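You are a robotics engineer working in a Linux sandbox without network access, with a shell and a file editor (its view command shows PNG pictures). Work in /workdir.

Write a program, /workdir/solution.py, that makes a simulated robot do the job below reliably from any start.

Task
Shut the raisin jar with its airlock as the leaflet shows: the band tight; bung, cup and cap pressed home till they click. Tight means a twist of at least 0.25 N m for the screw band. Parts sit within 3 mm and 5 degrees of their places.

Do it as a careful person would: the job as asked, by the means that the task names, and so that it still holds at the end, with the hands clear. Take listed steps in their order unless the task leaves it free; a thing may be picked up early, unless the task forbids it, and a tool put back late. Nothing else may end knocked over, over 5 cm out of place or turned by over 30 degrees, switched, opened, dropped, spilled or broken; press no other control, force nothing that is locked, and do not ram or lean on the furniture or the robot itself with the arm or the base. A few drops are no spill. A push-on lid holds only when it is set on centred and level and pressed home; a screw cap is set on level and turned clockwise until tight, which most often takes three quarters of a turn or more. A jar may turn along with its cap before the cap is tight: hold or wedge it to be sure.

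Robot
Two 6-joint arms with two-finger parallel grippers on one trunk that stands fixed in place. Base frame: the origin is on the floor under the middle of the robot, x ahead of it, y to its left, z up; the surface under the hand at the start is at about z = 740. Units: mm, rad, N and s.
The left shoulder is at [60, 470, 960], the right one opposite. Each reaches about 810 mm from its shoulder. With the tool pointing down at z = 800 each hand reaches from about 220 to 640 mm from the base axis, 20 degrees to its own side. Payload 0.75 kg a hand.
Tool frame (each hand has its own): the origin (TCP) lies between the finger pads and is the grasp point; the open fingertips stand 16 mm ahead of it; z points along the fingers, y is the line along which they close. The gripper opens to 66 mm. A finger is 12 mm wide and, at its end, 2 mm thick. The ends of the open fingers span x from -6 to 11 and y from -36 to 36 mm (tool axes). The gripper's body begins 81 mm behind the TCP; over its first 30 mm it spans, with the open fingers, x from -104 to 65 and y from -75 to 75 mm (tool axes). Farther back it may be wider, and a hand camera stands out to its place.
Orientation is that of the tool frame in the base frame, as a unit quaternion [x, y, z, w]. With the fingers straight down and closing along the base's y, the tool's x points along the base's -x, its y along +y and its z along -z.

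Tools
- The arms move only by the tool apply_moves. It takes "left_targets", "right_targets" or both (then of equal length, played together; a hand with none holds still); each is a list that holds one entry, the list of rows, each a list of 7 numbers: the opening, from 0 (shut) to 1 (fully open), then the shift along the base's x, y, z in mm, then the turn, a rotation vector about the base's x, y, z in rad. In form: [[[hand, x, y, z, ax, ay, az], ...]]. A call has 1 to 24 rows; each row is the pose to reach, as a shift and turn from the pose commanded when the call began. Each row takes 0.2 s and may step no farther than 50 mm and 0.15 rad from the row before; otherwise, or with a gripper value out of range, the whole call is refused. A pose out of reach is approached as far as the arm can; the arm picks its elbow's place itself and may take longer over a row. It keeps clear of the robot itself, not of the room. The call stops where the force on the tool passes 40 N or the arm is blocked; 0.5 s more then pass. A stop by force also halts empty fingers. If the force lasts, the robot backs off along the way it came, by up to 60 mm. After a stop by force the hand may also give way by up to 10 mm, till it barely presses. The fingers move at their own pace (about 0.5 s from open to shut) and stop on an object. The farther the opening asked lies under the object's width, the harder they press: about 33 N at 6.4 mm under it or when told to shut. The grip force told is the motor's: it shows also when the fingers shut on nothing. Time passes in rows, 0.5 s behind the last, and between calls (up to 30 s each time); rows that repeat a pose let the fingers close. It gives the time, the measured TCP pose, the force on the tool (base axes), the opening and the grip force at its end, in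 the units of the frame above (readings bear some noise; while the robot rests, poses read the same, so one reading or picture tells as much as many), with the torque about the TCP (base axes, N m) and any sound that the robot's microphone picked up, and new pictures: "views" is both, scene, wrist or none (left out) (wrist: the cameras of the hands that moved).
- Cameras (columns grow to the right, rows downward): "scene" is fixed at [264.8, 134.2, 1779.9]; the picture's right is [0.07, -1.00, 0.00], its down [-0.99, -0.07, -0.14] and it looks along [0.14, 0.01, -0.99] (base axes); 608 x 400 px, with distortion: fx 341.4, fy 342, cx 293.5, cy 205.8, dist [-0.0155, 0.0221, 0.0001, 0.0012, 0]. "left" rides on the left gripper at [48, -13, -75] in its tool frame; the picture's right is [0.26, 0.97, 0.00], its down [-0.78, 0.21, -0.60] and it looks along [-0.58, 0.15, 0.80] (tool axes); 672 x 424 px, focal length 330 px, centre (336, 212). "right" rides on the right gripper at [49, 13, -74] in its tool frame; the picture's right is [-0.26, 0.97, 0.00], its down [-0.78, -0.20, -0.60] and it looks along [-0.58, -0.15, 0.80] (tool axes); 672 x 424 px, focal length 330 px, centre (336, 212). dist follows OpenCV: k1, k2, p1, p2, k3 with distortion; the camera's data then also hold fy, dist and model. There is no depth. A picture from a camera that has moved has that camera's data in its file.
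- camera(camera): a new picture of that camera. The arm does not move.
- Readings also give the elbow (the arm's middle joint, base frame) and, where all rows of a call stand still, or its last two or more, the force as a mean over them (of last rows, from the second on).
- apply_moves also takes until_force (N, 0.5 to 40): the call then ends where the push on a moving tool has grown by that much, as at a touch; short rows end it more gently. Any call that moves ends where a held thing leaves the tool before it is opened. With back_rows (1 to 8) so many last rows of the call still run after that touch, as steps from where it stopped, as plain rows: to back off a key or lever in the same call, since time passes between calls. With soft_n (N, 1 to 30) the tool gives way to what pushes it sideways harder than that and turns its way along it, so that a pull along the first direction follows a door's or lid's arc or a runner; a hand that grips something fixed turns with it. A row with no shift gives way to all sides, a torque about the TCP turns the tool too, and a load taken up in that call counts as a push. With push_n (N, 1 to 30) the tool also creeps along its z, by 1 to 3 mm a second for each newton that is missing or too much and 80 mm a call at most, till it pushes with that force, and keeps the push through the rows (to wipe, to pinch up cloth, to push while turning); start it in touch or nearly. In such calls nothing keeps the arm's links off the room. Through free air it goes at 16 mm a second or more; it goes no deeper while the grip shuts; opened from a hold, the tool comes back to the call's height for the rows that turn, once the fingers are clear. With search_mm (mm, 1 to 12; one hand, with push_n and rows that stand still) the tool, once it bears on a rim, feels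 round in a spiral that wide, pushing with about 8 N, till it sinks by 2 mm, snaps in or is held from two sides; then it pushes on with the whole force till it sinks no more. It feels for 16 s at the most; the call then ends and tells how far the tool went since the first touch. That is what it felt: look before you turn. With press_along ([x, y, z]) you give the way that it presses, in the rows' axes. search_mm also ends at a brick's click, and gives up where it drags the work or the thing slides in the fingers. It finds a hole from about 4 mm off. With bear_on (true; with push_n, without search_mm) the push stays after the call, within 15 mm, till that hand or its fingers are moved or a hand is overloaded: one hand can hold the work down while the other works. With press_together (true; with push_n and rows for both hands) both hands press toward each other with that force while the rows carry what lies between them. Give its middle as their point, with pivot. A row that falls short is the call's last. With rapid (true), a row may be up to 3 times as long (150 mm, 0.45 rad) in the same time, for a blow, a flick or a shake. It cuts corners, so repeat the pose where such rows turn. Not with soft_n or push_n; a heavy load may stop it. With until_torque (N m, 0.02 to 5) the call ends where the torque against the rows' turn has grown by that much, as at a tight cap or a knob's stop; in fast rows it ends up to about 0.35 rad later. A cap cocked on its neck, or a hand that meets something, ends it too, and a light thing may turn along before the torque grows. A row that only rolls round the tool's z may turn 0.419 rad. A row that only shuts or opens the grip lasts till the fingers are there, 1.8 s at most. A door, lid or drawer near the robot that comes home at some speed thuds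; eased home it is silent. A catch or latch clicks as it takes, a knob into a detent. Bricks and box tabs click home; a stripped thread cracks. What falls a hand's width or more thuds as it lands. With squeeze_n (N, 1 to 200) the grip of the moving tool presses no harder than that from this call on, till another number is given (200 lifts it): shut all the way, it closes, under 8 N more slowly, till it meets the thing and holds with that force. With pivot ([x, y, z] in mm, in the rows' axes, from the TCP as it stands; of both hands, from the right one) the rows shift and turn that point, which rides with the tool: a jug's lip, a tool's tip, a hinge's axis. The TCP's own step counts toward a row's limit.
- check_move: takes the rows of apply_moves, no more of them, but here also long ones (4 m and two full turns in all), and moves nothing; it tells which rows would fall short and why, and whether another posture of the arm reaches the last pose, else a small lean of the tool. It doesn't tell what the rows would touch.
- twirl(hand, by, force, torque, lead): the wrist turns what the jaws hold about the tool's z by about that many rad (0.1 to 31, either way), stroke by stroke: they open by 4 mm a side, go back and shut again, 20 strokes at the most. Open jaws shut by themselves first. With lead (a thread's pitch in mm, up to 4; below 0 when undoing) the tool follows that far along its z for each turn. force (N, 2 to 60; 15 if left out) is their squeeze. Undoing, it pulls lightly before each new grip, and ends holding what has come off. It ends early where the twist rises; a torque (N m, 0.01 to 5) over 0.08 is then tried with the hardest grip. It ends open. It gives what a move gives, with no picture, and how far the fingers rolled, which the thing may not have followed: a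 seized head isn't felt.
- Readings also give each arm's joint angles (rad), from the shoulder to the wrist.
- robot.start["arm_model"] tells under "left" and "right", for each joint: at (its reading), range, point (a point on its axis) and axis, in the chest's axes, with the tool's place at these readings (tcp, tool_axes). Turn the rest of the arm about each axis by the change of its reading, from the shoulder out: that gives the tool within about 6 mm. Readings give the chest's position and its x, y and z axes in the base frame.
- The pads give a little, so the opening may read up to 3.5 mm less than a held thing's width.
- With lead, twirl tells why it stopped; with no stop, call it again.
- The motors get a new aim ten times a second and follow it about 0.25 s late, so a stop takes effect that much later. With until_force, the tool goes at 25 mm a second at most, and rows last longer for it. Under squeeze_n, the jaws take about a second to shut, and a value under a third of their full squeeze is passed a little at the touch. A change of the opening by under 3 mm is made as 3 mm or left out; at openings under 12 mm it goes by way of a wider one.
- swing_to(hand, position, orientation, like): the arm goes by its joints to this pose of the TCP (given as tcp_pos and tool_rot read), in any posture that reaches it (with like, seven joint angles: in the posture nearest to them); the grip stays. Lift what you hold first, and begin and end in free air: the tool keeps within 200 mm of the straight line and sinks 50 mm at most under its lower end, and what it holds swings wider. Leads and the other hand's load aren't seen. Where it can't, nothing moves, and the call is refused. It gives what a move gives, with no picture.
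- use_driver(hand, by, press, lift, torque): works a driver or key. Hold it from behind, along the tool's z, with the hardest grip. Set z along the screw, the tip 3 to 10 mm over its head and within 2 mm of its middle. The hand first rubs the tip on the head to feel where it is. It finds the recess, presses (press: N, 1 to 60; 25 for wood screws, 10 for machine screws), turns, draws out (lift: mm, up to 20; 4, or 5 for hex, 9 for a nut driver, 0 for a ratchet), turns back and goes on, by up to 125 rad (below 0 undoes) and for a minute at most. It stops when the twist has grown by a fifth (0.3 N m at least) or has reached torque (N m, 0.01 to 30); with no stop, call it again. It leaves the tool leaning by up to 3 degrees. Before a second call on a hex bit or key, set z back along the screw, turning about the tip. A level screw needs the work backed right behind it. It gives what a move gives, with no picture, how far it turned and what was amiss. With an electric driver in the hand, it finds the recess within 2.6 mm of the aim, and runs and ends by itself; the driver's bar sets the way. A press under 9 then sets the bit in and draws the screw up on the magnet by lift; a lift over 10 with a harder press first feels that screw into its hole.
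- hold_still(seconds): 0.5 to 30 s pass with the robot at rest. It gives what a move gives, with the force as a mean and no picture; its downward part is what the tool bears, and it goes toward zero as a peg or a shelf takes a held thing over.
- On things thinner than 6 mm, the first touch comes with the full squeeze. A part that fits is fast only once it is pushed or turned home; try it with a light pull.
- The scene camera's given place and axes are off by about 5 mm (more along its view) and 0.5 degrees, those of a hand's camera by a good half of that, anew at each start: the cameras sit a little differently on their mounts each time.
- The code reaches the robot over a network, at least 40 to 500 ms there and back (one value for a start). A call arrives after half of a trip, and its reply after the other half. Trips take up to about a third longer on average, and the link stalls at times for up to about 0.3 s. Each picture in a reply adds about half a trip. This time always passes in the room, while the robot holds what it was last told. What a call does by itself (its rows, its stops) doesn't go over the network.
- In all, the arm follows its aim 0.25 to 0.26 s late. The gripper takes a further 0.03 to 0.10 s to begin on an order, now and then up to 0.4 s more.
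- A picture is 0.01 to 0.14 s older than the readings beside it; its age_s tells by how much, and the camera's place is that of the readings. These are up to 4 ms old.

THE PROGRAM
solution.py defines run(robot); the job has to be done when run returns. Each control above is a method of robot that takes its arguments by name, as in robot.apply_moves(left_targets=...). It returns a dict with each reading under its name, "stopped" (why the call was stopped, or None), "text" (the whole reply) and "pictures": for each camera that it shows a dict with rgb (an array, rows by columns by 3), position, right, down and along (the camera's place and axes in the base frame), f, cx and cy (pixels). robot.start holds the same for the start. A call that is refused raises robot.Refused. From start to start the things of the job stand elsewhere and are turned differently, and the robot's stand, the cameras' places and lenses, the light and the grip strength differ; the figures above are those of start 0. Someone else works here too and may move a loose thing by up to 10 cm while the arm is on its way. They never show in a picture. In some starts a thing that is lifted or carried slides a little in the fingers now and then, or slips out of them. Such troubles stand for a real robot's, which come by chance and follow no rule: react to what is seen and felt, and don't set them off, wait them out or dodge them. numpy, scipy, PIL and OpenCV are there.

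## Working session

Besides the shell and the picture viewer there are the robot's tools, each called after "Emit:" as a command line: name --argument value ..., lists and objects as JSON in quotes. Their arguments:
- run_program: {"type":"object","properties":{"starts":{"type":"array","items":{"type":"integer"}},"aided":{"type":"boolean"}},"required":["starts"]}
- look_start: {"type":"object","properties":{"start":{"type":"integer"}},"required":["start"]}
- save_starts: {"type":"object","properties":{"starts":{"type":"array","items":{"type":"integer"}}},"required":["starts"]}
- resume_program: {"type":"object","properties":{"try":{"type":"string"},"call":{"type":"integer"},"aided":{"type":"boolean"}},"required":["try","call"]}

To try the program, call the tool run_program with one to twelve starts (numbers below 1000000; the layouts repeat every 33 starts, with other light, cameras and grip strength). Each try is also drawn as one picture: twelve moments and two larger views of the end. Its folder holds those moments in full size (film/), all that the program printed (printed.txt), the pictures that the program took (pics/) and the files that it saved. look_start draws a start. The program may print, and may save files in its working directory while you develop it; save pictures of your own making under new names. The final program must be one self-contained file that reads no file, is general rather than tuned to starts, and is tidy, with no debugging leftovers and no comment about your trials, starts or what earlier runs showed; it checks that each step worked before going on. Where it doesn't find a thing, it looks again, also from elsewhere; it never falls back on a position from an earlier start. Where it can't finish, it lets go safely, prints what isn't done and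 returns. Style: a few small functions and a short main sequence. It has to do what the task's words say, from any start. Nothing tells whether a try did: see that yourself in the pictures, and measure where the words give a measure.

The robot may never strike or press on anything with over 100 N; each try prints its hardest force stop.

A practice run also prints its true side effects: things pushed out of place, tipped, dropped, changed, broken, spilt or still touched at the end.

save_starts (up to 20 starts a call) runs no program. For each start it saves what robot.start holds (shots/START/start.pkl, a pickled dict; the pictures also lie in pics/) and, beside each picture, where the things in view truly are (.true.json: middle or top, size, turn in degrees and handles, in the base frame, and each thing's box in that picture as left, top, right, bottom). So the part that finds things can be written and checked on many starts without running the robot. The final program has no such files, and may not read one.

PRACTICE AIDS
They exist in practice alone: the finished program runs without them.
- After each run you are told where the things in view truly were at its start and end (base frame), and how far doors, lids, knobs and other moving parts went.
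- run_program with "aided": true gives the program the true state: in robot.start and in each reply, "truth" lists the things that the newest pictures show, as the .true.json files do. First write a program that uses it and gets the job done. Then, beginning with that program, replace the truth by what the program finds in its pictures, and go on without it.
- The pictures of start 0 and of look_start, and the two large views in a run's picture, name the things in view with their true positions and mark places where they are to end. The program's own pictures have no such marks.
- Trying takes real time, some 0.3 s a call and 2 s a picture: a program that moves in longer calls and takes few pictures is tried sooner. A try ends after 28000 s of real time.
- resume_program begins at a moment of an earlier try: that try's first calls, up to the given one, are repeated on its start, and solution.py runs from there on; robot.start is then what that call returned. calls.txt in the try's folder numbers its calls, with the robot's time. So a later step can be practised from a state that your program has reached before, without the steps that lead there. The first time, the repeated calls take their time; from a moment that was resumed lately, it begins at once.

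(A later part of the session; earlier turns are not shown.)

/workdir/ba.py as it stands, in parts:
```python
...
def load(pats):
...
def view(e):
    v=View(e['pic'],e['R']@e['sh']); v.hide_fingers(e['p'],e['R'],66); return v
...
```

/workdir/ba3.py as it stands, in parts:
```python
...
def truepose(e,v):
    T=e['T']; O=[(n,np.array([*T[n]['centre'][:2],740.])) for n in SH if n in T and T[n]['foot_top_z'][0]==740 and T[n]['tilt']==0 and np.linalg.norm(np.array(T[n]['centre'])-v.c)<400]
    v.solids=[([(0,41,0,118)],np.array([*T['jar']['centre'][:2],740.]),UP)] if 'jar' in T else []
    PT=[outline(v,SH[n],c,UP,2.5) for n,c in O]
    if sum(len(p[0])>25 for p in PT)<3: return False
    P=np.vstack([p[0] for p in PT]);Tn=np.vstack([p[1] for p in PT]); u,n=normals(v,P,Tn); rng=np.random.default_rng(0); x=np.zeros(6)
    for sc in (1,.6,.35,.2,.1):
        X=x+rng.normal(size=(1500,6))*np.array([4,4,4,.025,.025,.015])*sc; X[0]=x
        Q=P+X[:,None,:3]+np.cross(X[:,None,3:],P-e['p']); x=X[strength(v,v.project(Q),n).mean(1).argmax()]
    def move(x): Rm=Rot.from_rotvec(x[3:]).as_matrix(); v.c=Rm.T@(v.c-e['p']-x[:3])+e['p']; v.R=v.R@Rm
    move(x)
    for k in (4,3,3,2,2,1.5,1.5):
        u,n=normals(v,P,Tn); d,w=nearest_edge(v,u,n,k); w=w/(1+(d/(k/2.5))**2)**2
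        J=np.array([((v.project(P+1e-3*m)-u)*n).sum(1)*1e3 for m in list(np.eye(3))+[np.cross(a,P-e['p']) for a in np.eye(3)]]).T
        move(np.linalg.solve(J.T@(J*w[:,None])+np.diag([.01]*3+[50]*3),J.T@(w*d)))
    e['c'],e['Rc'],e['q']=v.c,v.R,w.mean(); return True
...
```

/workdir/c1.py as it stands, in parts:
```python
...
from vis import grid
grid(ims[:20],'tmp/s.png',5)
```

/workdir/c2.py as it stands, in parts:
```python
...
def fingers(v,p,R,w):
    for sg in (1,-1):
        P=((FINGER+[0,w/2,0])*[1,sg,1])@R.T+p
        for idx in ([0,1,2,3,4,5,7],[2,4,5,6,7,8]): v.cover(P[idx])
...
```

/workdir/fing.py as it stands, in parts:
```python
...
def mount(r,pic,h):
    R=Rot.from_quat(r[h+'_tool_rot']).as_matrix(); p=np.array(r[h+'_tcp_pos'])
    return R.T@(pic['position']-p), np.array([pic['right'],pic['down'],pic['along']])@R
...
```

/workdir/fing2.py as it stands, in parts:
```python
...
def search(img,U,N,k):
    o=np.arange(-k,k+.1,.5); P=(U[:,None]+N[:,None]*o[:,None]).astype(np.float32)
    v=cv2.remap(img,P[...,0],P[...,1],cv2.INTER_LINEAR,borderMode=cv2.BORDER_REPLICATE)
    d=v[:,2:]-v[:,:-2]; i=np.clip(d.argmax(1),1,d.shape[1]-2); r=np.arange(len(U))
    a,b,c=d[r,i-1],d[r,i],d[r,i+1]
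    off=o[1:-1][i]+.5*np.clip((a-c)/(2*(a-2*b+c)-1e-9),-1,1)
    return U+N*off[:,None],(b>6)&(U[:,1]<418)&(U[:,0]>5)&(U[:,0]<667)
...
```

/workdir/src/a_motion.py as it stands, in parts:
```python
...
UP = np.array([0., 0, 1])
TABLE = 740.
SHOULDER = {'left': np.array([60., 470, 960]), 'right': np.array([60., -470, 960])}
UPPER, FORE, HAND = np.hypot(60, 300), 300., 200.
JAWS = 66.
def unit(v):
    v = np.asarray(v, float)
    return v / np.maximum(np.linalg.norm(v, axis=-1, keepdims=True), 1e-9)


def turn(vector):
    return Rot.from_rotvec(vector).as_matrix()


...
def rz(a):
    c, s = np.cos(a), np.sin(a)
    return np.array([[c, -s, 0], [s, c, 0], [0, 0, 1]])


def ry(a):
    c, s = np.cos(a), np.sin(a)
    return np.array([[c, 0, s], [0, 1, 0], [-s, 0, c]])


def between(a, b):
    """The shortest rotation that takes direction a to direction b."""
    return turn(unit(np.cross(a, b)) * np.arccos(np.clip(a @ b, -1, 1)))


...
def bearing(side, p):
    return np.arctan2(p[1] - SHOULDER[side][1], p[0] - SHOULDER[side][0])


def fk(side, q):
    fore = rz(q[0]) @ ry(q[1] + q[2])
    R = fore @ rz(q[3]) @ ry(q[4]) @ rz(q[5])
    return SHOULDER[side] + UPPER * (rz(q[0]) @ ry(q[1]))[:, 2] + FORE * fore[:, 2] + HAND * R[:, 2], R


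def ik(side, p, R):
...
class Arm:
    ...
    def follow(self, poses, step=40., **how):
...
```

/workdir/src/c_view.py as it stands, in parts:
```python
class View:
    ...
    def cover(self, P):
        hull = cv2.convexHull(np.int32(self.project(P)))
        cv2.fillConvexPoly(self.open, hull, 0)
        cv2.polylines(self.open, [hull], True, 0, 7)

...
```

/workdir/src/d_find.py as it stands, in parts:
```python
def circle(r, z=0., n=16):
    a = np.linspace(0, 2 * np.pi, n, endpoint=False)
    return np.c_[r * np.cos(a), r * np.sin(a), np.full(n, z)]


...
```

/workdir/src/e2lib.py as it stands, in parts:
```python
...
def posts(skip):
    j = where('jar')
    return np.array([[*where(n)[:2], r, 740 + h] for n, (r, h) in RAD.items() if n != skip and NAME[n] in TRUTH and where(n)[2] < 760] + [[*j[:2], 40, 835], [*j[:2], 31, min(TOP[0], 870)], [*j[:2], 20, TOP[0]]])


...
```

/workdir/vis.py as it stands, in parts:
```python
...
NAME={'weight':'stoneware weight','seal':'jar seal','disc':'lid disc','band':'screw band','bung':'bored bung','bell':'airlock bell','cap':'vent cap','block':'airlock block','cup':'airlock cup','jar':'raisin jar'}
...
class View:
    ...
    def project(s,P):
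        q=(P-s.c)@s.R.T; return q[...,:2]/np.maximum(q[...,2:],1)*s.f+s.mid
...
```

```bash
cd /workdir; cat > src/e_fit.py <<'E'


def hidden(P, eye, tubes, pose, grow=-.15):
    """Which points the tubes hide from the eye."""
    z0, dz = (eye - pose.pos) @ pose.axis, (P - eye) @ pose.axis + 1e-9
    a, d = eye - pose.pos - z0 * pose.axis, P - eye - dz[:, None] * pose.axis
    nearest, out = -(d @ a) / ((d * d).sum(1) + 1e-9), np.zeros(len(P), bool)
    radius = lambda t: np.linalg.norm(a + d * t[:, None], axis=1)
    for inner, outer, low, high in tubes:
        t0, t1 = np.sort([(low - grow - z0) / dz, (high + grow - z0) / dz], 0)
        t0, t1 = np.maximum(t0, 0), np.minimum(t1, 1)
        out |= (t0 < t1) & (radius(np.clip(nearest, t0, t1)) < outer + grow) & (np.maximum(radius(t0), radius(t1)) > inner - grow)
    return out


def outline(view, shape, pose, gap=1.6):
    """The points of a round thing's edges that the camera sees, and the edges' directions there."""
    height = (view.eye - pose.pos) @ pose.axis
    near = view.eye - pose.pos - height * pose.axis
    distance, near = np.linalg.norm(near), unit(near)
    across, P, T = np.cross(pose.axis, near), [], []

    def add(r, z, a, upright=False):
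        r, z, a = (v[:, None] for v in np.broadcast_arrays(r, z, a))
        P.append(pose.pos + z * pose.axis + r * (np.cos(a) * near + np.sin(a) * across))
        T.append(pose.axis + 0 * a if upright else np.cos(a) * across - np.sin(a) * near)

    for r, z, span in shape.rings + [(r, z, np.pi) for ri, ro, lo, hi in shape.tubes for r, z in ((ro, hi), (ro, lo), (ri, hi))]:
        add(r, z, np.linspace(-span, span, int(2 * span * r / gap), endpoint=False))
    for r, lo, hi in [tube[1:] for tube in shape.tubes] + [(*dome[0], dome[1][1]) for dome in shape.domes]:
        for side in (1, -1) if distance > 1.2 * r else ():
            add(r, np.arange(lo + gap, hi - gap / 2, 1.5 * gap), side * np.arccos(r / distance), True)
    for dome in map(np.array, shape.domes):
        a = np.linspace(-np.pi, np.pi, int(240 / gap))
        i = ((dome[:, :1] - distance * np.cos(a)) / (height - dome[:, 1:])).argmax(0)
        add(*dome[i[i > 0]].T, a[i > 0])
    P, T = np.vstack(P), np.vstack(T)
    keep = ~hidden(P, view.eye, shape.tubes, pose) & (view.at(view.open, view.project(P)) > 0)
    for tubes, other in view.solids:
        keep &= ~hidden(P, view.eye, tubes, other, 1.)
    return P[keep], T[keep]


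def normals(view, P, T):
    u = view.project(P)
    return u, unit(view.project(P + .05 * T) - u) @ [[0, 1], [-1, 0]]


def slide(view, P, T, reach):
    """The shift within reach that lays the points best on the picture's edges."""
    n, middle = normals(view, P, T)[1], P.mean(0)
    doubled = np.c_[n[:, 0] ** 2 - n[:, 1] ** 2, 2 * n[:, 0] * n[:, 1]]
    pixel, best = np.linalg.norm(middle - view.eye) / view.f, (-1, None)
    steps = np.arange(-int(reach / pixel / 2), int(reach / pixel / 2) + 1)
    grid = 2 * np.stack(np.meshgrid(steps, steps), -1).reshape(-1, 1, 2)
    for depth in steps[steps % 4 == 0] * 2 * pixel:
        deeper = depth * unit(middle - view.eye)
        u = view.project(P + deeper) + grid
        e = np.sqrt(np.maximum((view.at(view.edges, u) * doubled).sum(-1), 0))
        score = (e / (e + .03) * view.at(view.open, u)).mean(1)
        if score.max() > best[0]:
            ray = view.ray(view.project(middle) + grid[score.argmax(), 0])
            best = score.max(), view.eye + ray * np.linalg.norm(middle + deeper - view.eye) - middle
    return best[1]


def nearest_edge(view, u, n, reach):
    """How far along each normal the nearest clear edge lies, and how clear it is."""
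    along = np.arange(-2 * reach - 1, 2 * reach + 1.1, .5)
    at = np.float32(u[:, None] + n[:, None] * along[:, None])
    colours = cv2.remap(view.log, at[..., 0], at[..., 1], cv2.INTER_LINEAR, borderMode=cv2.BORDER_REPLICATE)
    e, along = np.linalg.norm(colours[:, 2:] - colours[:, :-2], axis=2), along[2:-2]
    a, b, c = e[:, :-2], e[:, 1:-1], e[:, 2:]
    i = (((b >= a) & (b >= c)) * b / (b + .05) * np.exp(-.5 * (along / reach) ** 2)).argmax(1)
    a, b, c = (v[np.arange(len(u)), i] for v in (a, b, c))
    return along[i] + .25 * np.clip((a - c) / (a - 2 * b + c - 1e-9), -1, 1), b * b / (b * b + .03 ** 2)


def align(view, edges, guess, reach, off, lean):
    """Fit a thing's edges(pose) to the picture. The guess is good to about `off` mm and `lean` rad."""
    P, T = edges(guess)
    if len(P) < 15:
        return guess._replace(quality=0.)
    pose = guess._replace(pos=guess.pos + slide(view, P[::2], T[::2], reach))
    middle = P.mean(0)
    lever, prior = (middle - guess.pos) @ guess.axis, np.diag([7 / off ** 2] * 3 + [7 / lean ** 2] * 3)
    for window in (4, 3, 2.5, 2, 2, 1.5, 1.5, 1.2, 1.2):
        P, T = edges(pose)
        if len(P) < 15:
            return guess._replace(quality=0.)
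        (u, n), middle = normals(view, P, T), pose.pos + lever * pose.axis
        d, clear = nearest_edge(view, u, n, window)
        moves = [*np.eye(3), *(np.cross(e, P - middle) for e in np.eye(3))]
        J = np.array([((view.project(P + 1e-3 * m) - u) * n).sum(1) * 1e3 for m in moves]).T
        back, x = np.r_[guess.pos + lever * guess.axis - middle, np.cross(pose.axis, guess.axis)], np.zeros(6)
        for _ in range(4):
            w = clear * view.at(view.open, u) / (1 + ((d - J @ x) * 2.5 / window) ** 2) ** 2
            x = np.linalg.solve(J.T @ (J * w[:, None]) + prior, J.T @ (w * d) + prior @ back)
        axis = turn(x[3:]) @ pose.axis
        pose = Pose(middle + x[:3] - lever * axis, axis, w.mean())
    return pose


def fit(view, shape, guess, reach, off=20., lean=.03):
    return align(view, lambda pose: outline(view, shape, pose), guess, reach, off, lean)
E
cat > src/b_parts.py <<'E'


Pose = namedtuple('Pose', 'pos axis quality', defaults=(UP, 0.))
Shape = namedtuple('Shape', 'tubes rings domes', defaults=([], []))
Part = namedtuple('Part', 'radius height colour patches tubes seat', defaults=([], 0.))
PARTS = {
    'jar': Part(40, 100, (-.64, .02, .09), [(28, 80), (30, 40)]),
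    'weight': Part(21, 23, (-.12, -.32, .12), [(8, 11), (16, 10)], [(0, 20.8, .5, 10.4), (0, 7.8, 11, 22.5)], 92),
    'seal': Part(27, 9, (-.29, .41, -.3), [(23, 8)], [(19.4, 22.1, .7, 6), (19.1, 26.7, 6, 9.3)], 112),
    'disc': Part(27, 14, (.18, -.08, .16), [(17, 9), (23, 8)], [(8.6, 18.5, .6, 6), (8, 26.9, 6.1, 9.1), (9.1, 13, 9.2, 21.1)], 115),
    'band': Part(31, 21, (-.41, .06, -.36), [(25.5, 20), (27, 12)], [(28, 30.4, -.3, 18), (19.8, 30.1, 17.8, 21)], 106.5),
    'bung': Part(13, 19, (-.87, -.07, .17), [(8, 15), (5, 8)], [(4.3, 7.7, 1.2, 10.5), (5.5, 12.9, 10.7, 19.3)], 125.5),
    'cup': Part(38, 28, (.04, -.125, .2), [(9, 16)], [(0, 3.4, 1, 12), (0, 6.5, 12, 18), (0, 16, 25, 48), (13.5, 16, 48, 76)], 133),
    'bell': Part(10, 30, (-.28, -.66, .55), [(5, 24), (5, 10)], [(0, 9.6, .4, 29.5)], 165),
    'cap': Part(19.5, 12, (-.5, .78, .13), [(6, 11), (14, 9)], [(0, 19.2, .3, 11.8)], 200),
    'block': Part(24, 20, (-.5, .16, -.05), [(10, 20), (19, 12)], [(4.1, 23.9, .4, 20)])}
GLASS = [[(40.3, 40), (40.4, 84), (38, 90.5), (34.2, 98.3)], [(37.4, 40), (37.6, 83), (31, 96.5)]]


def jar_shape(mounted):
    """The jar with the parts that are on it."""
    tubes = [(ri, ro, lo + PARTS[n].seat, hi + PARTS[n].seat) for n in mounted if n not in ('weight', 'bell') for ri, ro, lo, hi in PARTS[n].tubes]
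    mouth, raisins = [(23.2, 118, 1.9)], [(12.9, 92, np.pi), (15.8, 91.5, np.pi)]
    return Shape(tubes, [] if tubes else mouth if mounted else mouth + raisins, GLASS)
E
sed -i '1s/^/from collections import namedtuple\n\n/' src/a_motion.py
cat > c4.py <<'E'
from c2 import *
for f in ('b_parts','e_fit'): exec(open(f'src/{f}.py').read())
import sys
def sketch(v,items,scale=2):
    im=cv2.resize(v.rgb,None,fx=scale,fy=scale,interpolation=cv2.INTER_CUBIC)
    for (P,col) in items:
        for q in (v.project(P)+.5)*scale-.5: cv2.circle(im,tuple(np.int32(q*16)),16,col,-1,cv2.LINE_AA,4)
    return im[::-1,::-1]
ims=[];E={}
rng=np.random.default_rng(0); ORDER=['weight','seal','disc','band']
for f in sorted(glob.glob('runs/014_*/log.pkl')):
    for e in pickle.load(open(f,'rb')):
        if not e['tag'].endswith(' over'): continue
        n=e['tag'].split()[0]; T={t['name']:t for t in e['truth']}
        if NAME[n] not in T or NAME['jar'] not in T: continue
        v=View(e['pic'],e['R']@e['sh']); fingers(v,e['p'],e['R'],e['w']); h0=e['fits'][0][1]
        held=fit(v,Shape(PARTS[n].tubes),Pose(h0[0],h0[1]),2,5,.04); Ph=outline(v,Shape(PARTS[n].tubes),held)[0]; v.solids=[(PARTS[n].tubes,held)]
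        th=T[NAME[n]]; true=np.r_[th['centre'][:2],th['foot_top_z'][0]]-np.r_[T[NAME['jar']]['centre'][:2],858]; js=jar_shape(ORDER[:ORDER.index(n)])
        j=fit(v,js,Pose(held.pos-true-UP*118+rng.normal(size=3)*3,UP),12,20,.04); top=j.pos+j.axis*118; meas=between(j.axis,UP)@(held.pos-top)
        e1=unit((top-v.eye)*[1,1,0]); d=meas-true; print(f[5:16],n,'gap',true[2],'err',np.array([d@e1,d@np.cross(UP,e1),d[2]]).round(1),'axis',np.degrees(j.axis[:2]).round(1),'q',round(j.quality,2),round(held.quality,2))
        ims.append(sketch(v,[(Ph,(0,255,255)),(outline(v,js,j)[0],(255,0,255))])[340:,400:1000])
from vis import grid
grid([cv2.resize(i,None,fx=.66,fy=.66,interpolation=cv2.INTER_AREA) for i in ims[2::3][:12]],'tmp/s.png',4)
E
python3 c4.py
```

```text
014_start0/ weight gap 14.0 err [ 1.8 -0.4  8.4] axis [-1.3 -0.3] q 0.22 0.31
014_start0/ weight gap 4.0 err [-3.7 -1.5  7.7] axis [ 0.5 -0.6] q 0.23 0.35
014_start0/ weight gap 5.0 err [-4.5 -0.4 10.9] axis [-0.3 -0.7] q 0.24 0.29
014_start0/ seal gap 18.0 err [ 0.8 -2.1  1.5] axis [-0.4  0.3] q 0.45 0.46
014_start0/ seal gap 11.0 err [ 1.5 -0.6  8.8] axis [-0.   0.2] q 0.32 0.44
014_start0/ seal gap 10.0 err [-1.  -1.8  0.9] axis [-0.  -0.4] q 0.45 0.47
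014_start0/ disc gap 24.0 err [ 0.  -1.   0.3] axis [-2.  -0.6] q 0.41 0.43
014_start0/ disc gap 13.0 err [ 0.2 -0.6  0.8] axis [-2.  -0.5] q 0.39 0.41
014_start0/ disc gap 17.0 err [ 0.2 -0.3  1.3] axis [-2.1 -0.7] q 0.47 0.43
014_start0/ band gap 27.0 err [-0.8 -1.8  2.3] axis [-1.8 -0.3] q 0.38 0.35
014_start0/ band gap 18.0 err [-0.6 -0.7  2.2] axis [-1.7 -0.5] q 0.42 0.34
014_start0/ band gap 16.0 err [-0.7 -0.7  2.9] axis [-1.7 -0.5] q 0.39 0.35
014_start33 weight gap 21.0 err [-0.7 -0.4  1.5] axis [-1.6 -2.3] q 0.37 0.48
014_start33 weight gap 11.0 err [-3.1 -2.2 -0.4] axis [0.2 0.1] q 0.21 0.56
014_start33 weight gap 13.0 err [-1.4 -3.3  1.5] axis [-0.1 -0.7] q 0.27 0.54
014_start33 seal gap 22.0 err [ 0.6 -3.5  2. ] axis [ 0.2 -0.1] q 0.44 0.46
014_start33 seal gap 13.0 err [ 0.3 -2.8  1.4] axis [-0.1  0.1] q 0.47 0.48
014_start33 seal gap 14.0 err [ 1.  -2.8  0.6] axis [-0.1  0.2] q 0.44 0.5
014_start33 disc gap 19.0 err [ 0.1 -1.5  1.1] axis [-2.7 -1.2] q 0.43 0.38
014_start33 disc gap 9.0 err [-0.2 -2.7  1.6] axis [-1.4 -0.3] q 0.3 0.38
014_start33 disc gap 10.0 err [-0.7 -2.4  1.4] axis [-0.7 -0.8] q 0.38 0.39
014_start33 band gap 27.0 err [-0.7 -0.1  2.4] axis [-1.9 -1.8] q 0.4 0.31
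014_start33 band gap 17.0 err [-0.7 -2.4  2.6] axis [-0.8 -0.2] q 0.3 0.35
014_start33 band gap 18.0 err [ 0.8 -0.9 -0.8] axis [-0.1 -0.3] q 0.3 0.35
014_start66 weight gap 15.0 err [-2.2 -3.2  3.5] axis [-0.4 -0.2] q 0.2 0.31
014_start66 weight gap 6.0 err [-3.9 -2.9  5.4] axis [-0.4 -0.9] q 0.27 0.4
014_start66 weight gap 4.0 err [-1.7 -3.9  5.1] axis [-0.1  0.5] q 0.27 0.43
014_start66 seal gap 22.0 err [ 0.8 -2.9  0.7] axis [-0.3 -0. ] q 0.44 0.45
014_start66 seal gap 8.0 err [ 0.5 -2.2  0.9] axis [-0.2 -1.1] q 0.35 0.38
014_start66 seal gap 13.0 err [-1.7 -2.6 -0.1] axis [-0.1 -0.1] q 0.29 0.42
014_start66 disc gap 24.0 err [ 0.9 -0.4  0.7] axis [-2.7 -1.4] q 0.49 0.4
014_start66 disc gap 13.0 err [ 1.4 -0.6  0.9] axis [-3.  -0.8] q 0.43 0.39
014_start66 disc gap 14.0 err [ 1.4 -0.9  1.5] axis [-2.9 -0.8] q 0.45 0.38
014_start66 band gap 23.0 err [-1.7 -2.7  1. ] axis [-0.2 -0.2] q 0.25 0.36
014_start66 band gap 17.0 err [-1.9 -2.1  0.9] axis [-0.4 -0.8] q 0.31 0.35
014_start66 band gap 16.0 err [-2.3 -2.7  0.6] axis [ 0.4 -0.7] q 0.28 0.33
014_start99 weight gap 20.0 err [ 0.3 -3.3 -0. ] axis [-0.4 -0.6] q 0.25 0.4
014_start99 weight gap 8.0 err [-2.3  0.   5.2] axis [-0.2 -1.5] q 0.27 0.51
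014_start99 weight gap 9.0 err [ 0.8 -1.3  2.7] axis [ 0.7 -0. ] q 0.2 0.51
014_start99 seal gap 20.0 err [-0.8 -3.1  0.5] axis [-0.   0.1] q 0.44 0.43
014_start99 seal gap 12.0 err [-0.1 -2.9  0.5] axis [-0.   0.1] q 0.4 0.47
014_start99 seal gap 7.0 err [ 1.  -1.7  7.8] axis [-0.   0.1] q 0.24 0.49
014_start99 disc gap 23.0 err [-0.9 -2.9  1. ] axis [-1.   0.3] q 0.32 0.4
014_start99 disc gap 13.0 err [-1.6 -2.2 -0. ] axis [-0.6  0. ] q 0.41 0.39
014_start99 disc gap 13.0 err [-1.3 -0.5  7.1] axis [-0.8 -1. ] q 0.34 0.4
014_start99 band gap 22.0 err [ 0.7 -0.3  0.1] axis [-0.8  0.8] q 0.27 0.34
014_start99 band gap 14.0 err [-0.2 -0.  -0.2] axis [-0.9  0.3] q 0.31 0.32
014_start99 band gap 16.0 err [-1.  -0.4  4.2] axis [-1.7 -1. ] q 0.35 0.35
```

View /workdir/tmp/s.png

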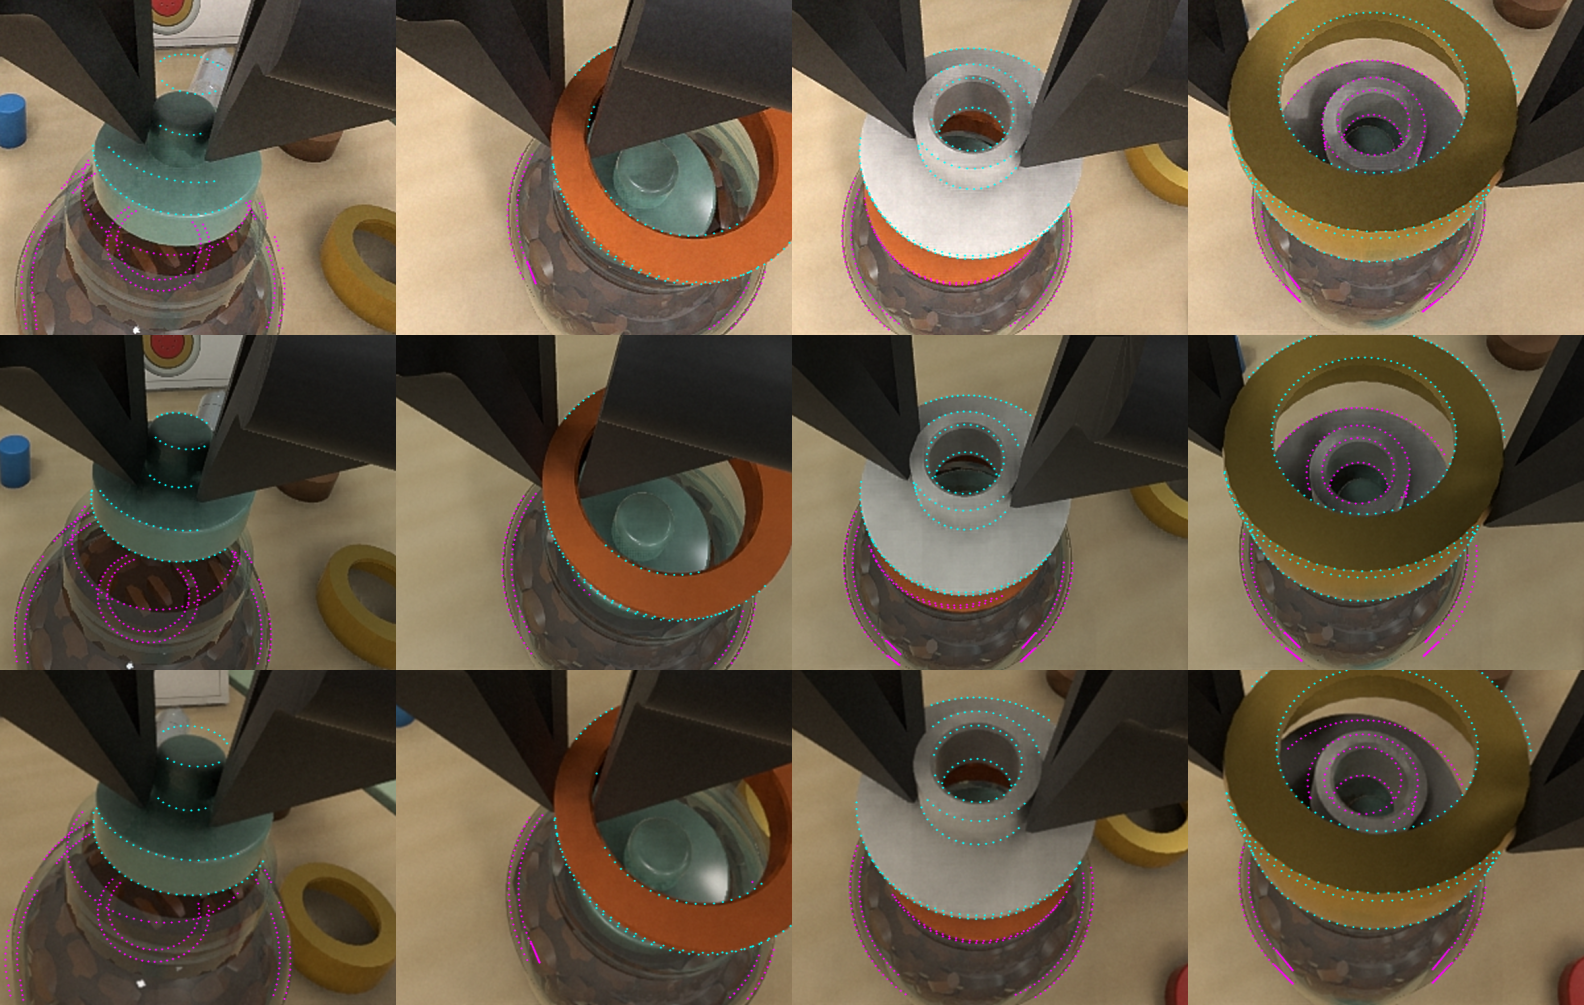

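```bash
cd /workdir; mkdir -p old; mv src/e1.py src/e2.py src/e3.py src/e4.py src/e5.py src/e2lib.py src/dev.py src/b_plan.py old/; cp src/a_motion.py old/
python3 - <<'E'
import re
s=open('src/e_fit.py').read()
a=s.index('def slide('); b=s.index('def nearest_edge')
s=s[:a]+'''def search(view, P, T, guess, reach, lean):
    """The pose within reach and lean of the guess that lays its edge points best on the picture's edges."""
    n, middle = normals(view, P, T)[1], P.mean(0)
    doubled = np.float32(np.c_[n[:, 0] ** 2 - n[:, 1] ** 2, 2 * n[:, 0] * n[:, 1]])
    pixel, best = np.linalg.norm(middle - view.eye) / view.f, (-1, None)
    steps = np.arange(-int(reach / pixel / 2), int(reach / pixel / 2) + 1)
    grid = 2 * np.stack(np.meshgrid(steps, steps), -1).reshape(-1, 1, 2)
    tilts = [np.zeros(3)] + [t for r in np.arange(.04, 1.5 * lean, .06) for t in circle(r, n=6) @ between(UP, guess.axis).T]
    for tilt in tilts:
        for depth in steps[steps % 4 == 0] * 2 * pixel:
            deeper = middle + depth * unit(middle - view.eye)
            u = view.project(deeper + (P - middle) @ turn(tilt).T) + grid
            e = np.sqrt(np.maximum((view.at(view.edges, u) * doubled).sum(-1), 0))
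            score = (e / (e + .03) * view.at(view.open, u)).mean(1)
            score -= .015 * (((grid[:, 0] * pixel) ** 2).sum(1) + depth ** 2) / (reach + 1) ** 2 + .005 * (tilt @ tilt) / lean ** 2
            if score.max() > best[0]:
                ray = view.ray(view.project(middle) + grid[score.argmax(), 0])
                moved = view.eye + ray * np.linalg.norm(deeper - view.eye)
                best = score.max(), Pose(moved + turn(tilt) @ (guess.pos - middle), turn(tilt) @ guess.axis)
        grid = grid[np.argsort(-score)[:2000]] if False else grid
    return best[1]


'''+s[b:]
s=s.replace("        grid = grid[np.argsort(-score)[:2000]] if False else grid\n","")
s=s.replace("pose = guess._replace(pos=guess.pos + slide(view, P[::2], T[::2], reach))","pose = search(view, P[::len(P) // 130 + 1], T[::len(P) // 130 + 1], guess, reach, lean)")
open('src/e_fit.py','w').write(s)
E
cat > src/f_hand.py <<'E'


FINGER = np.array([[7.5, 0, 16], [-2.2, 0, 16], [-22.2, 5.5, -41], [7.5, 2.6, 16], [15.2, 18, -21],
                   [34, 5.5, -41], [34, 30, -41], [-22, 30, -41], [10, 8, -55]])


class Hand(Arm):
    """An arm with its camera. `up` is where the true vertical lies in its readings."""

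    def __init__(self, robot, side):
        super().__init__(robot, side)
        view = View(robot.start['pictures'][side])
        self.mount = self.rot.T @ (view.eye - self.pos), view.axes @ self.rot
        self.askew, self.up, self.held = np.zeros(3), UP, None

    def fingers(self):
        return [((FINGER + [0, self.width / 2, 0]) * [1, s, 1]) @ self.rot.T + self.pos for s in (1, -1)]

    def look(self, fingers=False):
        view = View(self.robot.camera(camera=self.side)['pictures'][self.side])
        self.rot = view.axes.T @ self.mount[1]
        self.pos = view.eye - self.rot @ self.mount[0]
        view.eye = view.eye + self.rot @ self.askew
        for finger in [] if fingers else self.fingers():
            view.cover(finger[[0, 1, 2, 3, 4, 5, 7]])
            view.cover(finger[[2, 4, 5, 6, 7, 8]])
        return view

    def calibrate(self):
        """See from the fingers' edges how far the camera sits off its given place."""
        view = self.look(fingers=True)
        lines = [(f[a], f[b], t) for f in self.fingers() for a, b, ts in (
            (0, 1, np.linspace(.2, .8, 10)), (1, 2, np.linspace(.04, .9, 30)), (3, 4, np.linspace(.05, .6, 20))) for t in ts]
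        P, T = np.array([a + (b - a) * t for a, b, t in lines]), unit([b - a for a, b, t in lines])
        found = align(view, lambda pose: (P + pose.pos - self.pos, T), Pose(self.pos), 9, 20., 1e-5)
        if found.quality > .4:
            self.askew = self.askew + self.rot.T @ (self.pos - found.pos)
        return found.quality > .4

    def local(self, pose):
        return pose._replace(pos=self.rot.T @ (pose.pos - self.pos), axis=self.rot.T @ pose.axis)

    def world(self, pose):
        return pose._replace(pos=self.pos + self.rot @ pose.pos, axis=self.rot @ pose.axis)
E
cat > src/g_plan.py <<'E'


def box(x0, x1, y0, y1, z0, z1):
    axes = [np.linspace(a, b, int((b - a) / 16) + 2) for a, b in ((x0, x1), (y0, y1), (z0, z1))]
    P = np.stack(np.meshgrid(*axes), -1).reshape(-1, 3)
    return P[((P == P.min(0)) | (P == P.max(0))).any(1)]


BODY = np.vstack([box(-35, 35, -75, 75, -125, -76), box(-104, -35, -35, 35, -125, -80),
                  box(35, 70, -36, 36, -125, -68), box(-40, 40, -40, 40, -240, -125)])
FINGER_HULL = np.array([(x, y, z) for z, back, front, out in (
    (16, -2, 8, 2.6), (8, -5, 9, 6), (0, -8, 11, 9.3), (-10, -11, 13, 13.5), (-21, -15, 16, 18),
    (-41, -23, 34, 30), (-58, -25, 34, 36), (-76, -25, 34, 42)) for x in (back, (back + front) / 2, front) for y in (0, out)])


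def reachable(side, p, R):
    q = ik(side, p, R)
    return q[2] > .42 and q[1] < 1.4 and abs(q[3]) < 1.45 and .2 < abs(q[4]) < 1.75 and abs(q[5]) < 2.9


def clearance(side, p, R, width, posts):
    """The least gap between the arm and the upright posts (x, y, radius, top), the table, or a leaflet leaning behind."""
    q = ik(side, p, R)
    elbow, wrist = SHOULDER[side] + UPPER * (rz(q[0]) @ ry(q[1]))[:, 2], p - HAND * R[:, 2]
    finger, body = FINGER_HULL + [0, width / 2, 0], BODY @ R.T + p
    P = np.vstack([finger @ R.T + p, (finger * [1, -1, 1]) @ R.T + p, body, np.linspace(wrist, elbow, 12)])
    aside = np.hypot(P[:, :1] - posts[:, 0], P[:, 1:2] - posts[:, 1]) - posts[:, 2]
    gaps = np.maximum(aside, P[:, 2:] - posts[:, 3]).min(1)
    gaps[-12:] -= 45
    behind = max(580, p[0] + 25) + .72 * (body[:, 2] - TABLE) - body[:, 0]
    return min(gaps.min(), body[:, 2].min() - TABLE, behind.min() + 10)


def pose_cost(side, p, R, width, posts):
    """How awkward this tool pose is; infinite where it or the way down to it is out of reach or blocked."""
    if not (reachable(side, p, R) and reachable(side, p + UP * 50, R)):
        return np.inf
    gap, q = clearance(side, p, R, width, posts), ik(side, p, R)
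    return max(0, 16 - gap) ** 2 * .05 + .3 * abs(q[5]) + .5 * abs(q[3]) + 3 * max(0, .6 - q[2]) if gap > 3 else np.inf


def raised(side, p, R, z):
    """The pose over p at height z or more, leaning outward as far as the arm's reach asks."""
    p = np.r_[p[:2], max(z, p[2])]
    across = rz(bearing(side, p))[:, 1]
    for lean in np.arange(0, 1.3, .05):
        leaning = turn(-lean * across) @ R
        if ik(side, p, leaning)[2] > .4:
            break
    return p, leaning


def sweep(side, a, b):
    """Poses from a to b with the joints turning evenly."""
    qa, qb = ik(side, *a), ik(side, *b)
    n = int(np.max(abs(qb - qa) / [.06, .06, .1, .13, .13, .13])) + 1
    return [fk(side, q) for q in np.linspace(qa, qb, n + 1)]


def travel(hand, p, R, posts):
    """Go to a pose by the lowest way that passes well over everything."""
    for z in np.arange(TABLE + 70, 1100, 25):
        path = sweep(hand.side, raised(hand.side, *hand.aim, z), raised(hand.side, p, R, z))
        if all(clearance(hand.side, *pose, JAWS, posts) > 55 for pose in path):
            break
    if hand.follow(path + [(p + UP * 15, R)])['stopped']:
        raise Setback('the arm was stopped on its way')
E
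cat >> src/a_motion.py <<'E'

    def pressing(self, p, R, force):
        """The aim with which the soft joints push with this force when the tool is held at p, R."""
        q = ik(self.side, p, R)
        levers = np.array([(fk(self.side, q + 1e-4 * e)[0] - fk(self.side, q)[0]) * 1e4 for e in np.eye(6)])
        return fk(self.side, q + levers @ force / self.STIFFNESS)
E
sed -i 's/^    RUN_UP = .*/&\n    STIFFNESS = np.array([150e3, 216e3, 200e3, 60e3, 89e3, 20e3])/' src/a_motion.py
python3 - <<'E'
import pickle
S=pickle.load(open('/workdir/shots/3/start.pkl','rb')); print(S.keys()); print(S['left_tool_rot'],S['left_tcp_pos'],repr(S['pictures']['left']['right'].tolist()),S['pictures']['left']['position'].tolist())
E
cat kin.py | head -30; head -5 runs/014_start33/calls.txt; grep -n "turn" runs/014_start66/out.txt | head -12
```

```text
dict_keys(['stopped', 'text', 'time_s', 'left_tcp_pos', 'left_tool_rot', 'left_force', 'left_torque', 'left_gripper_width', 'left_grip_force', 'left_joint angles', 'left_elbow', 'right_tcp_pos', 'right_tool_rot', 'right_force', 'right_torque', 'right_gripper_width', 'right_grip_force', 'right_joint angles', 'right_elbow', 'chest position', 'chest axes', 'pictures', 'arm_model'])
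[0.002, 1.0, 0.009, -0.005] [272.9, 96.7, 1055.8] [-0.2529, 0.9673, 0.02] [225.1, 82.6, 1130.5]
import numpy as np
from scipy.spatial.transform import Rotation as Rot
SHOULDER={'left':np.array([60.,470,960]),'right':np.array([60.,-470,960])}
UPPER,FORE,HAND=np.hypot(60,300),300.,200.
def rz(a): c,s=np.cos(a),np.sin(a); return np.array([[c,-s,0],[s,c,0],[0,0,1]])
def ry(a): c,s=np.cos(a),np.sin(a); return np.array([[c,0,s],[0,1,0],[-s,0,c]])
def fk(side,q):
    F=rz(q[0])@ry(q[1]+q[2]); R=F@rz(q[3])@ry(q[4])@rz(q[5])
    return SHOULDER[side]+UPPER*(rz(q[0])@ry(q[1]))[:,2]+FORE*F[:,2]+HAND*R[:,2],R
def ik(side,p,R):
    w=p-HAND*R[:,2]-SHOULDER[side]; c=(w@w-UPPER**2-FORE**2)/(2*UPPER*FORE)
    bend=np.arccos(np.clip(c,-1,1)); az=np.arctan2(w[1],w[0])
    lift=np.arctan2(np.hypot(w[0],w[1]),w[2])-np.arctan2(FORE*np.sin(bend),UPPER+FORE*np.cos(bend))
    M=(rz(az)@ry(lift+bend)).T@R; s=1 if M[0,2]>=0 else -1
    return np.array([az,lift,bend,np.arctan2(s*M[1,2],s*M[0,2]),s*np.arccos(np.clip(M[2,2],-1,1)),np.arctan2(s*M[2,1],-s*M[2,0])])
def tool_rot(az,tilt=0,roll=0): return rz(az)@ry(np.pi-tilt)@rz(roll)
def azim(h,p): d=np.asarray(p)[:2]-SHOULDER[h][:2]; return np.arctan2(d[1],d[0])
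class Arm:
    def __init__(s,robot,side):
        s.robot=robot; s.side=side; s.opening=1.; s.note(robot.start)
    def note(s,r):
        s.r=r; s.pos=np.array(r[s.side+'_tcp_pos']); s.rot=Rot.from_quat(r[s.side+'_tool_rot']).as_matrix(); s.width=r[s.side+'_gripper_width']; return r
    def rows(s,rows,**k):
        return s.note(s.robot.apply_moves(**{s.side+'_targets':[[[float(s.opening),*map(float,r)] for r in rows]]},**k))
    def through(s,poses,step=40.,**k):
        pts=[(s.pos,s.rot)]
        for p,R in poses:
            p0,R0=pts[-1]; rv=Rot.from_matrix(R@R0.T).as_rotvec(); n=int(max(np.linalg.norm(p-p0)/step,np.linalg.norm(rv)/.13))+1
            pts+=[(p0+(p-p0)*i/n,Rot.from_rotvec(rv*i/n).as_matrix()@R0) for i in range(1,n+1)]
        for i in range(0,len(pts)-1,24):
1 2.2 s swing_to
2 5.0 s apply_moves
3 5.0 s camera
4 6.5 s apply_moves
5 7.8 s apply_moves
135:turn t 296.9 pos [433.9  80.9 871.5] aim [433.9  80.9 871.5] F [-3.   2.8 15.1] T [0.11, 0.22, 0.13] w 59.8 g 32.9 stopped None {}
137:turn t 299.5 pos [436.3  83.1 868.5] aim [436.3  83.1 868.5] F [-1.5  1.5 21.8] T [0.44, 0.44, 0.14] w 60.0 g 32.7 stopped None {}
139:turn t 302.0 pos [436.9  81.9 865. ] aim [436.9  81.9 865. ] F [-0.1  0.1 17.2] T [0.4, 0.12, 0.13] w 60.2 g 32.6 stopped None {}
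146:turn t 312.3 pos [434.9  83.7 825.3] aim [434.9  83.7 825.3] F [ 0.9 -1.5  2.1] T [0.04, 0.09, 0.1] w 0.0 g 24.9 stopped None {}
148:turn t 314.8 pos [433.7  82.1 801.1] aim [433.7  82.1 801.1] F [0.6 0.  3.3] T [0.1, 0.1, 0.06] w 0.0 g 24.5 stopped None {}
150:turn t 317.3 pos [442.8  81.8 797. ] aim [442.8  81.8 797. ] F [-0.8  3.9 16.1] T [0.24, 0.92, 0.16] w 0.0 g 24.7 stopped None {}
152:turn t 320.0 pos [444.8  87.2 782.7] aim [444.8  87.2 782.7] F [ 5.4  0.1 15.2] T [0.32, 1.26, 0.01] w 0.0 g 24.4 stopped None {}
154:turn t 322.6 pos [434.7  81.2 761.2] aim [434.7  81.2 761.2] F [-2.8  1.7  4.6] T [0.17, 0.21, 0.17] w 0.0 g 24.6 stopped None {}
156:turn t 325.1 pos [435.8  81.6 754. ] aim [435.8  81.6 754. ] F [-8.2  9.6 22. ] T [-0.05, -0.19, 0.21] w 0.0 g 24.8 stopped None {}
163:turn t 335.9 pos [459.9  96.3 754.3] aim [459.9  96.3 754.3] F [-5.3 11.9 21.7] T [-0.03, 0.0, 0.19] w 0.0 g 26.2 stopped None {}
165:turn t 338.4 pos [457.9  92.4 754.6] aim [457.9  92.4 754.6] F [ 2.1  3.8 19.5] T [0.15, 0.26, 0.09] w 0.0 g 25.8 stopped None {}
167:turn t 340.9 pos [452.3  84.4 754.8] aim [452.3  84.4 754.8] F [-0.4  5.3 20.5] T [0.05, 0.11, 0.14] w 0.0 g 26.0 stopped None {}
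```

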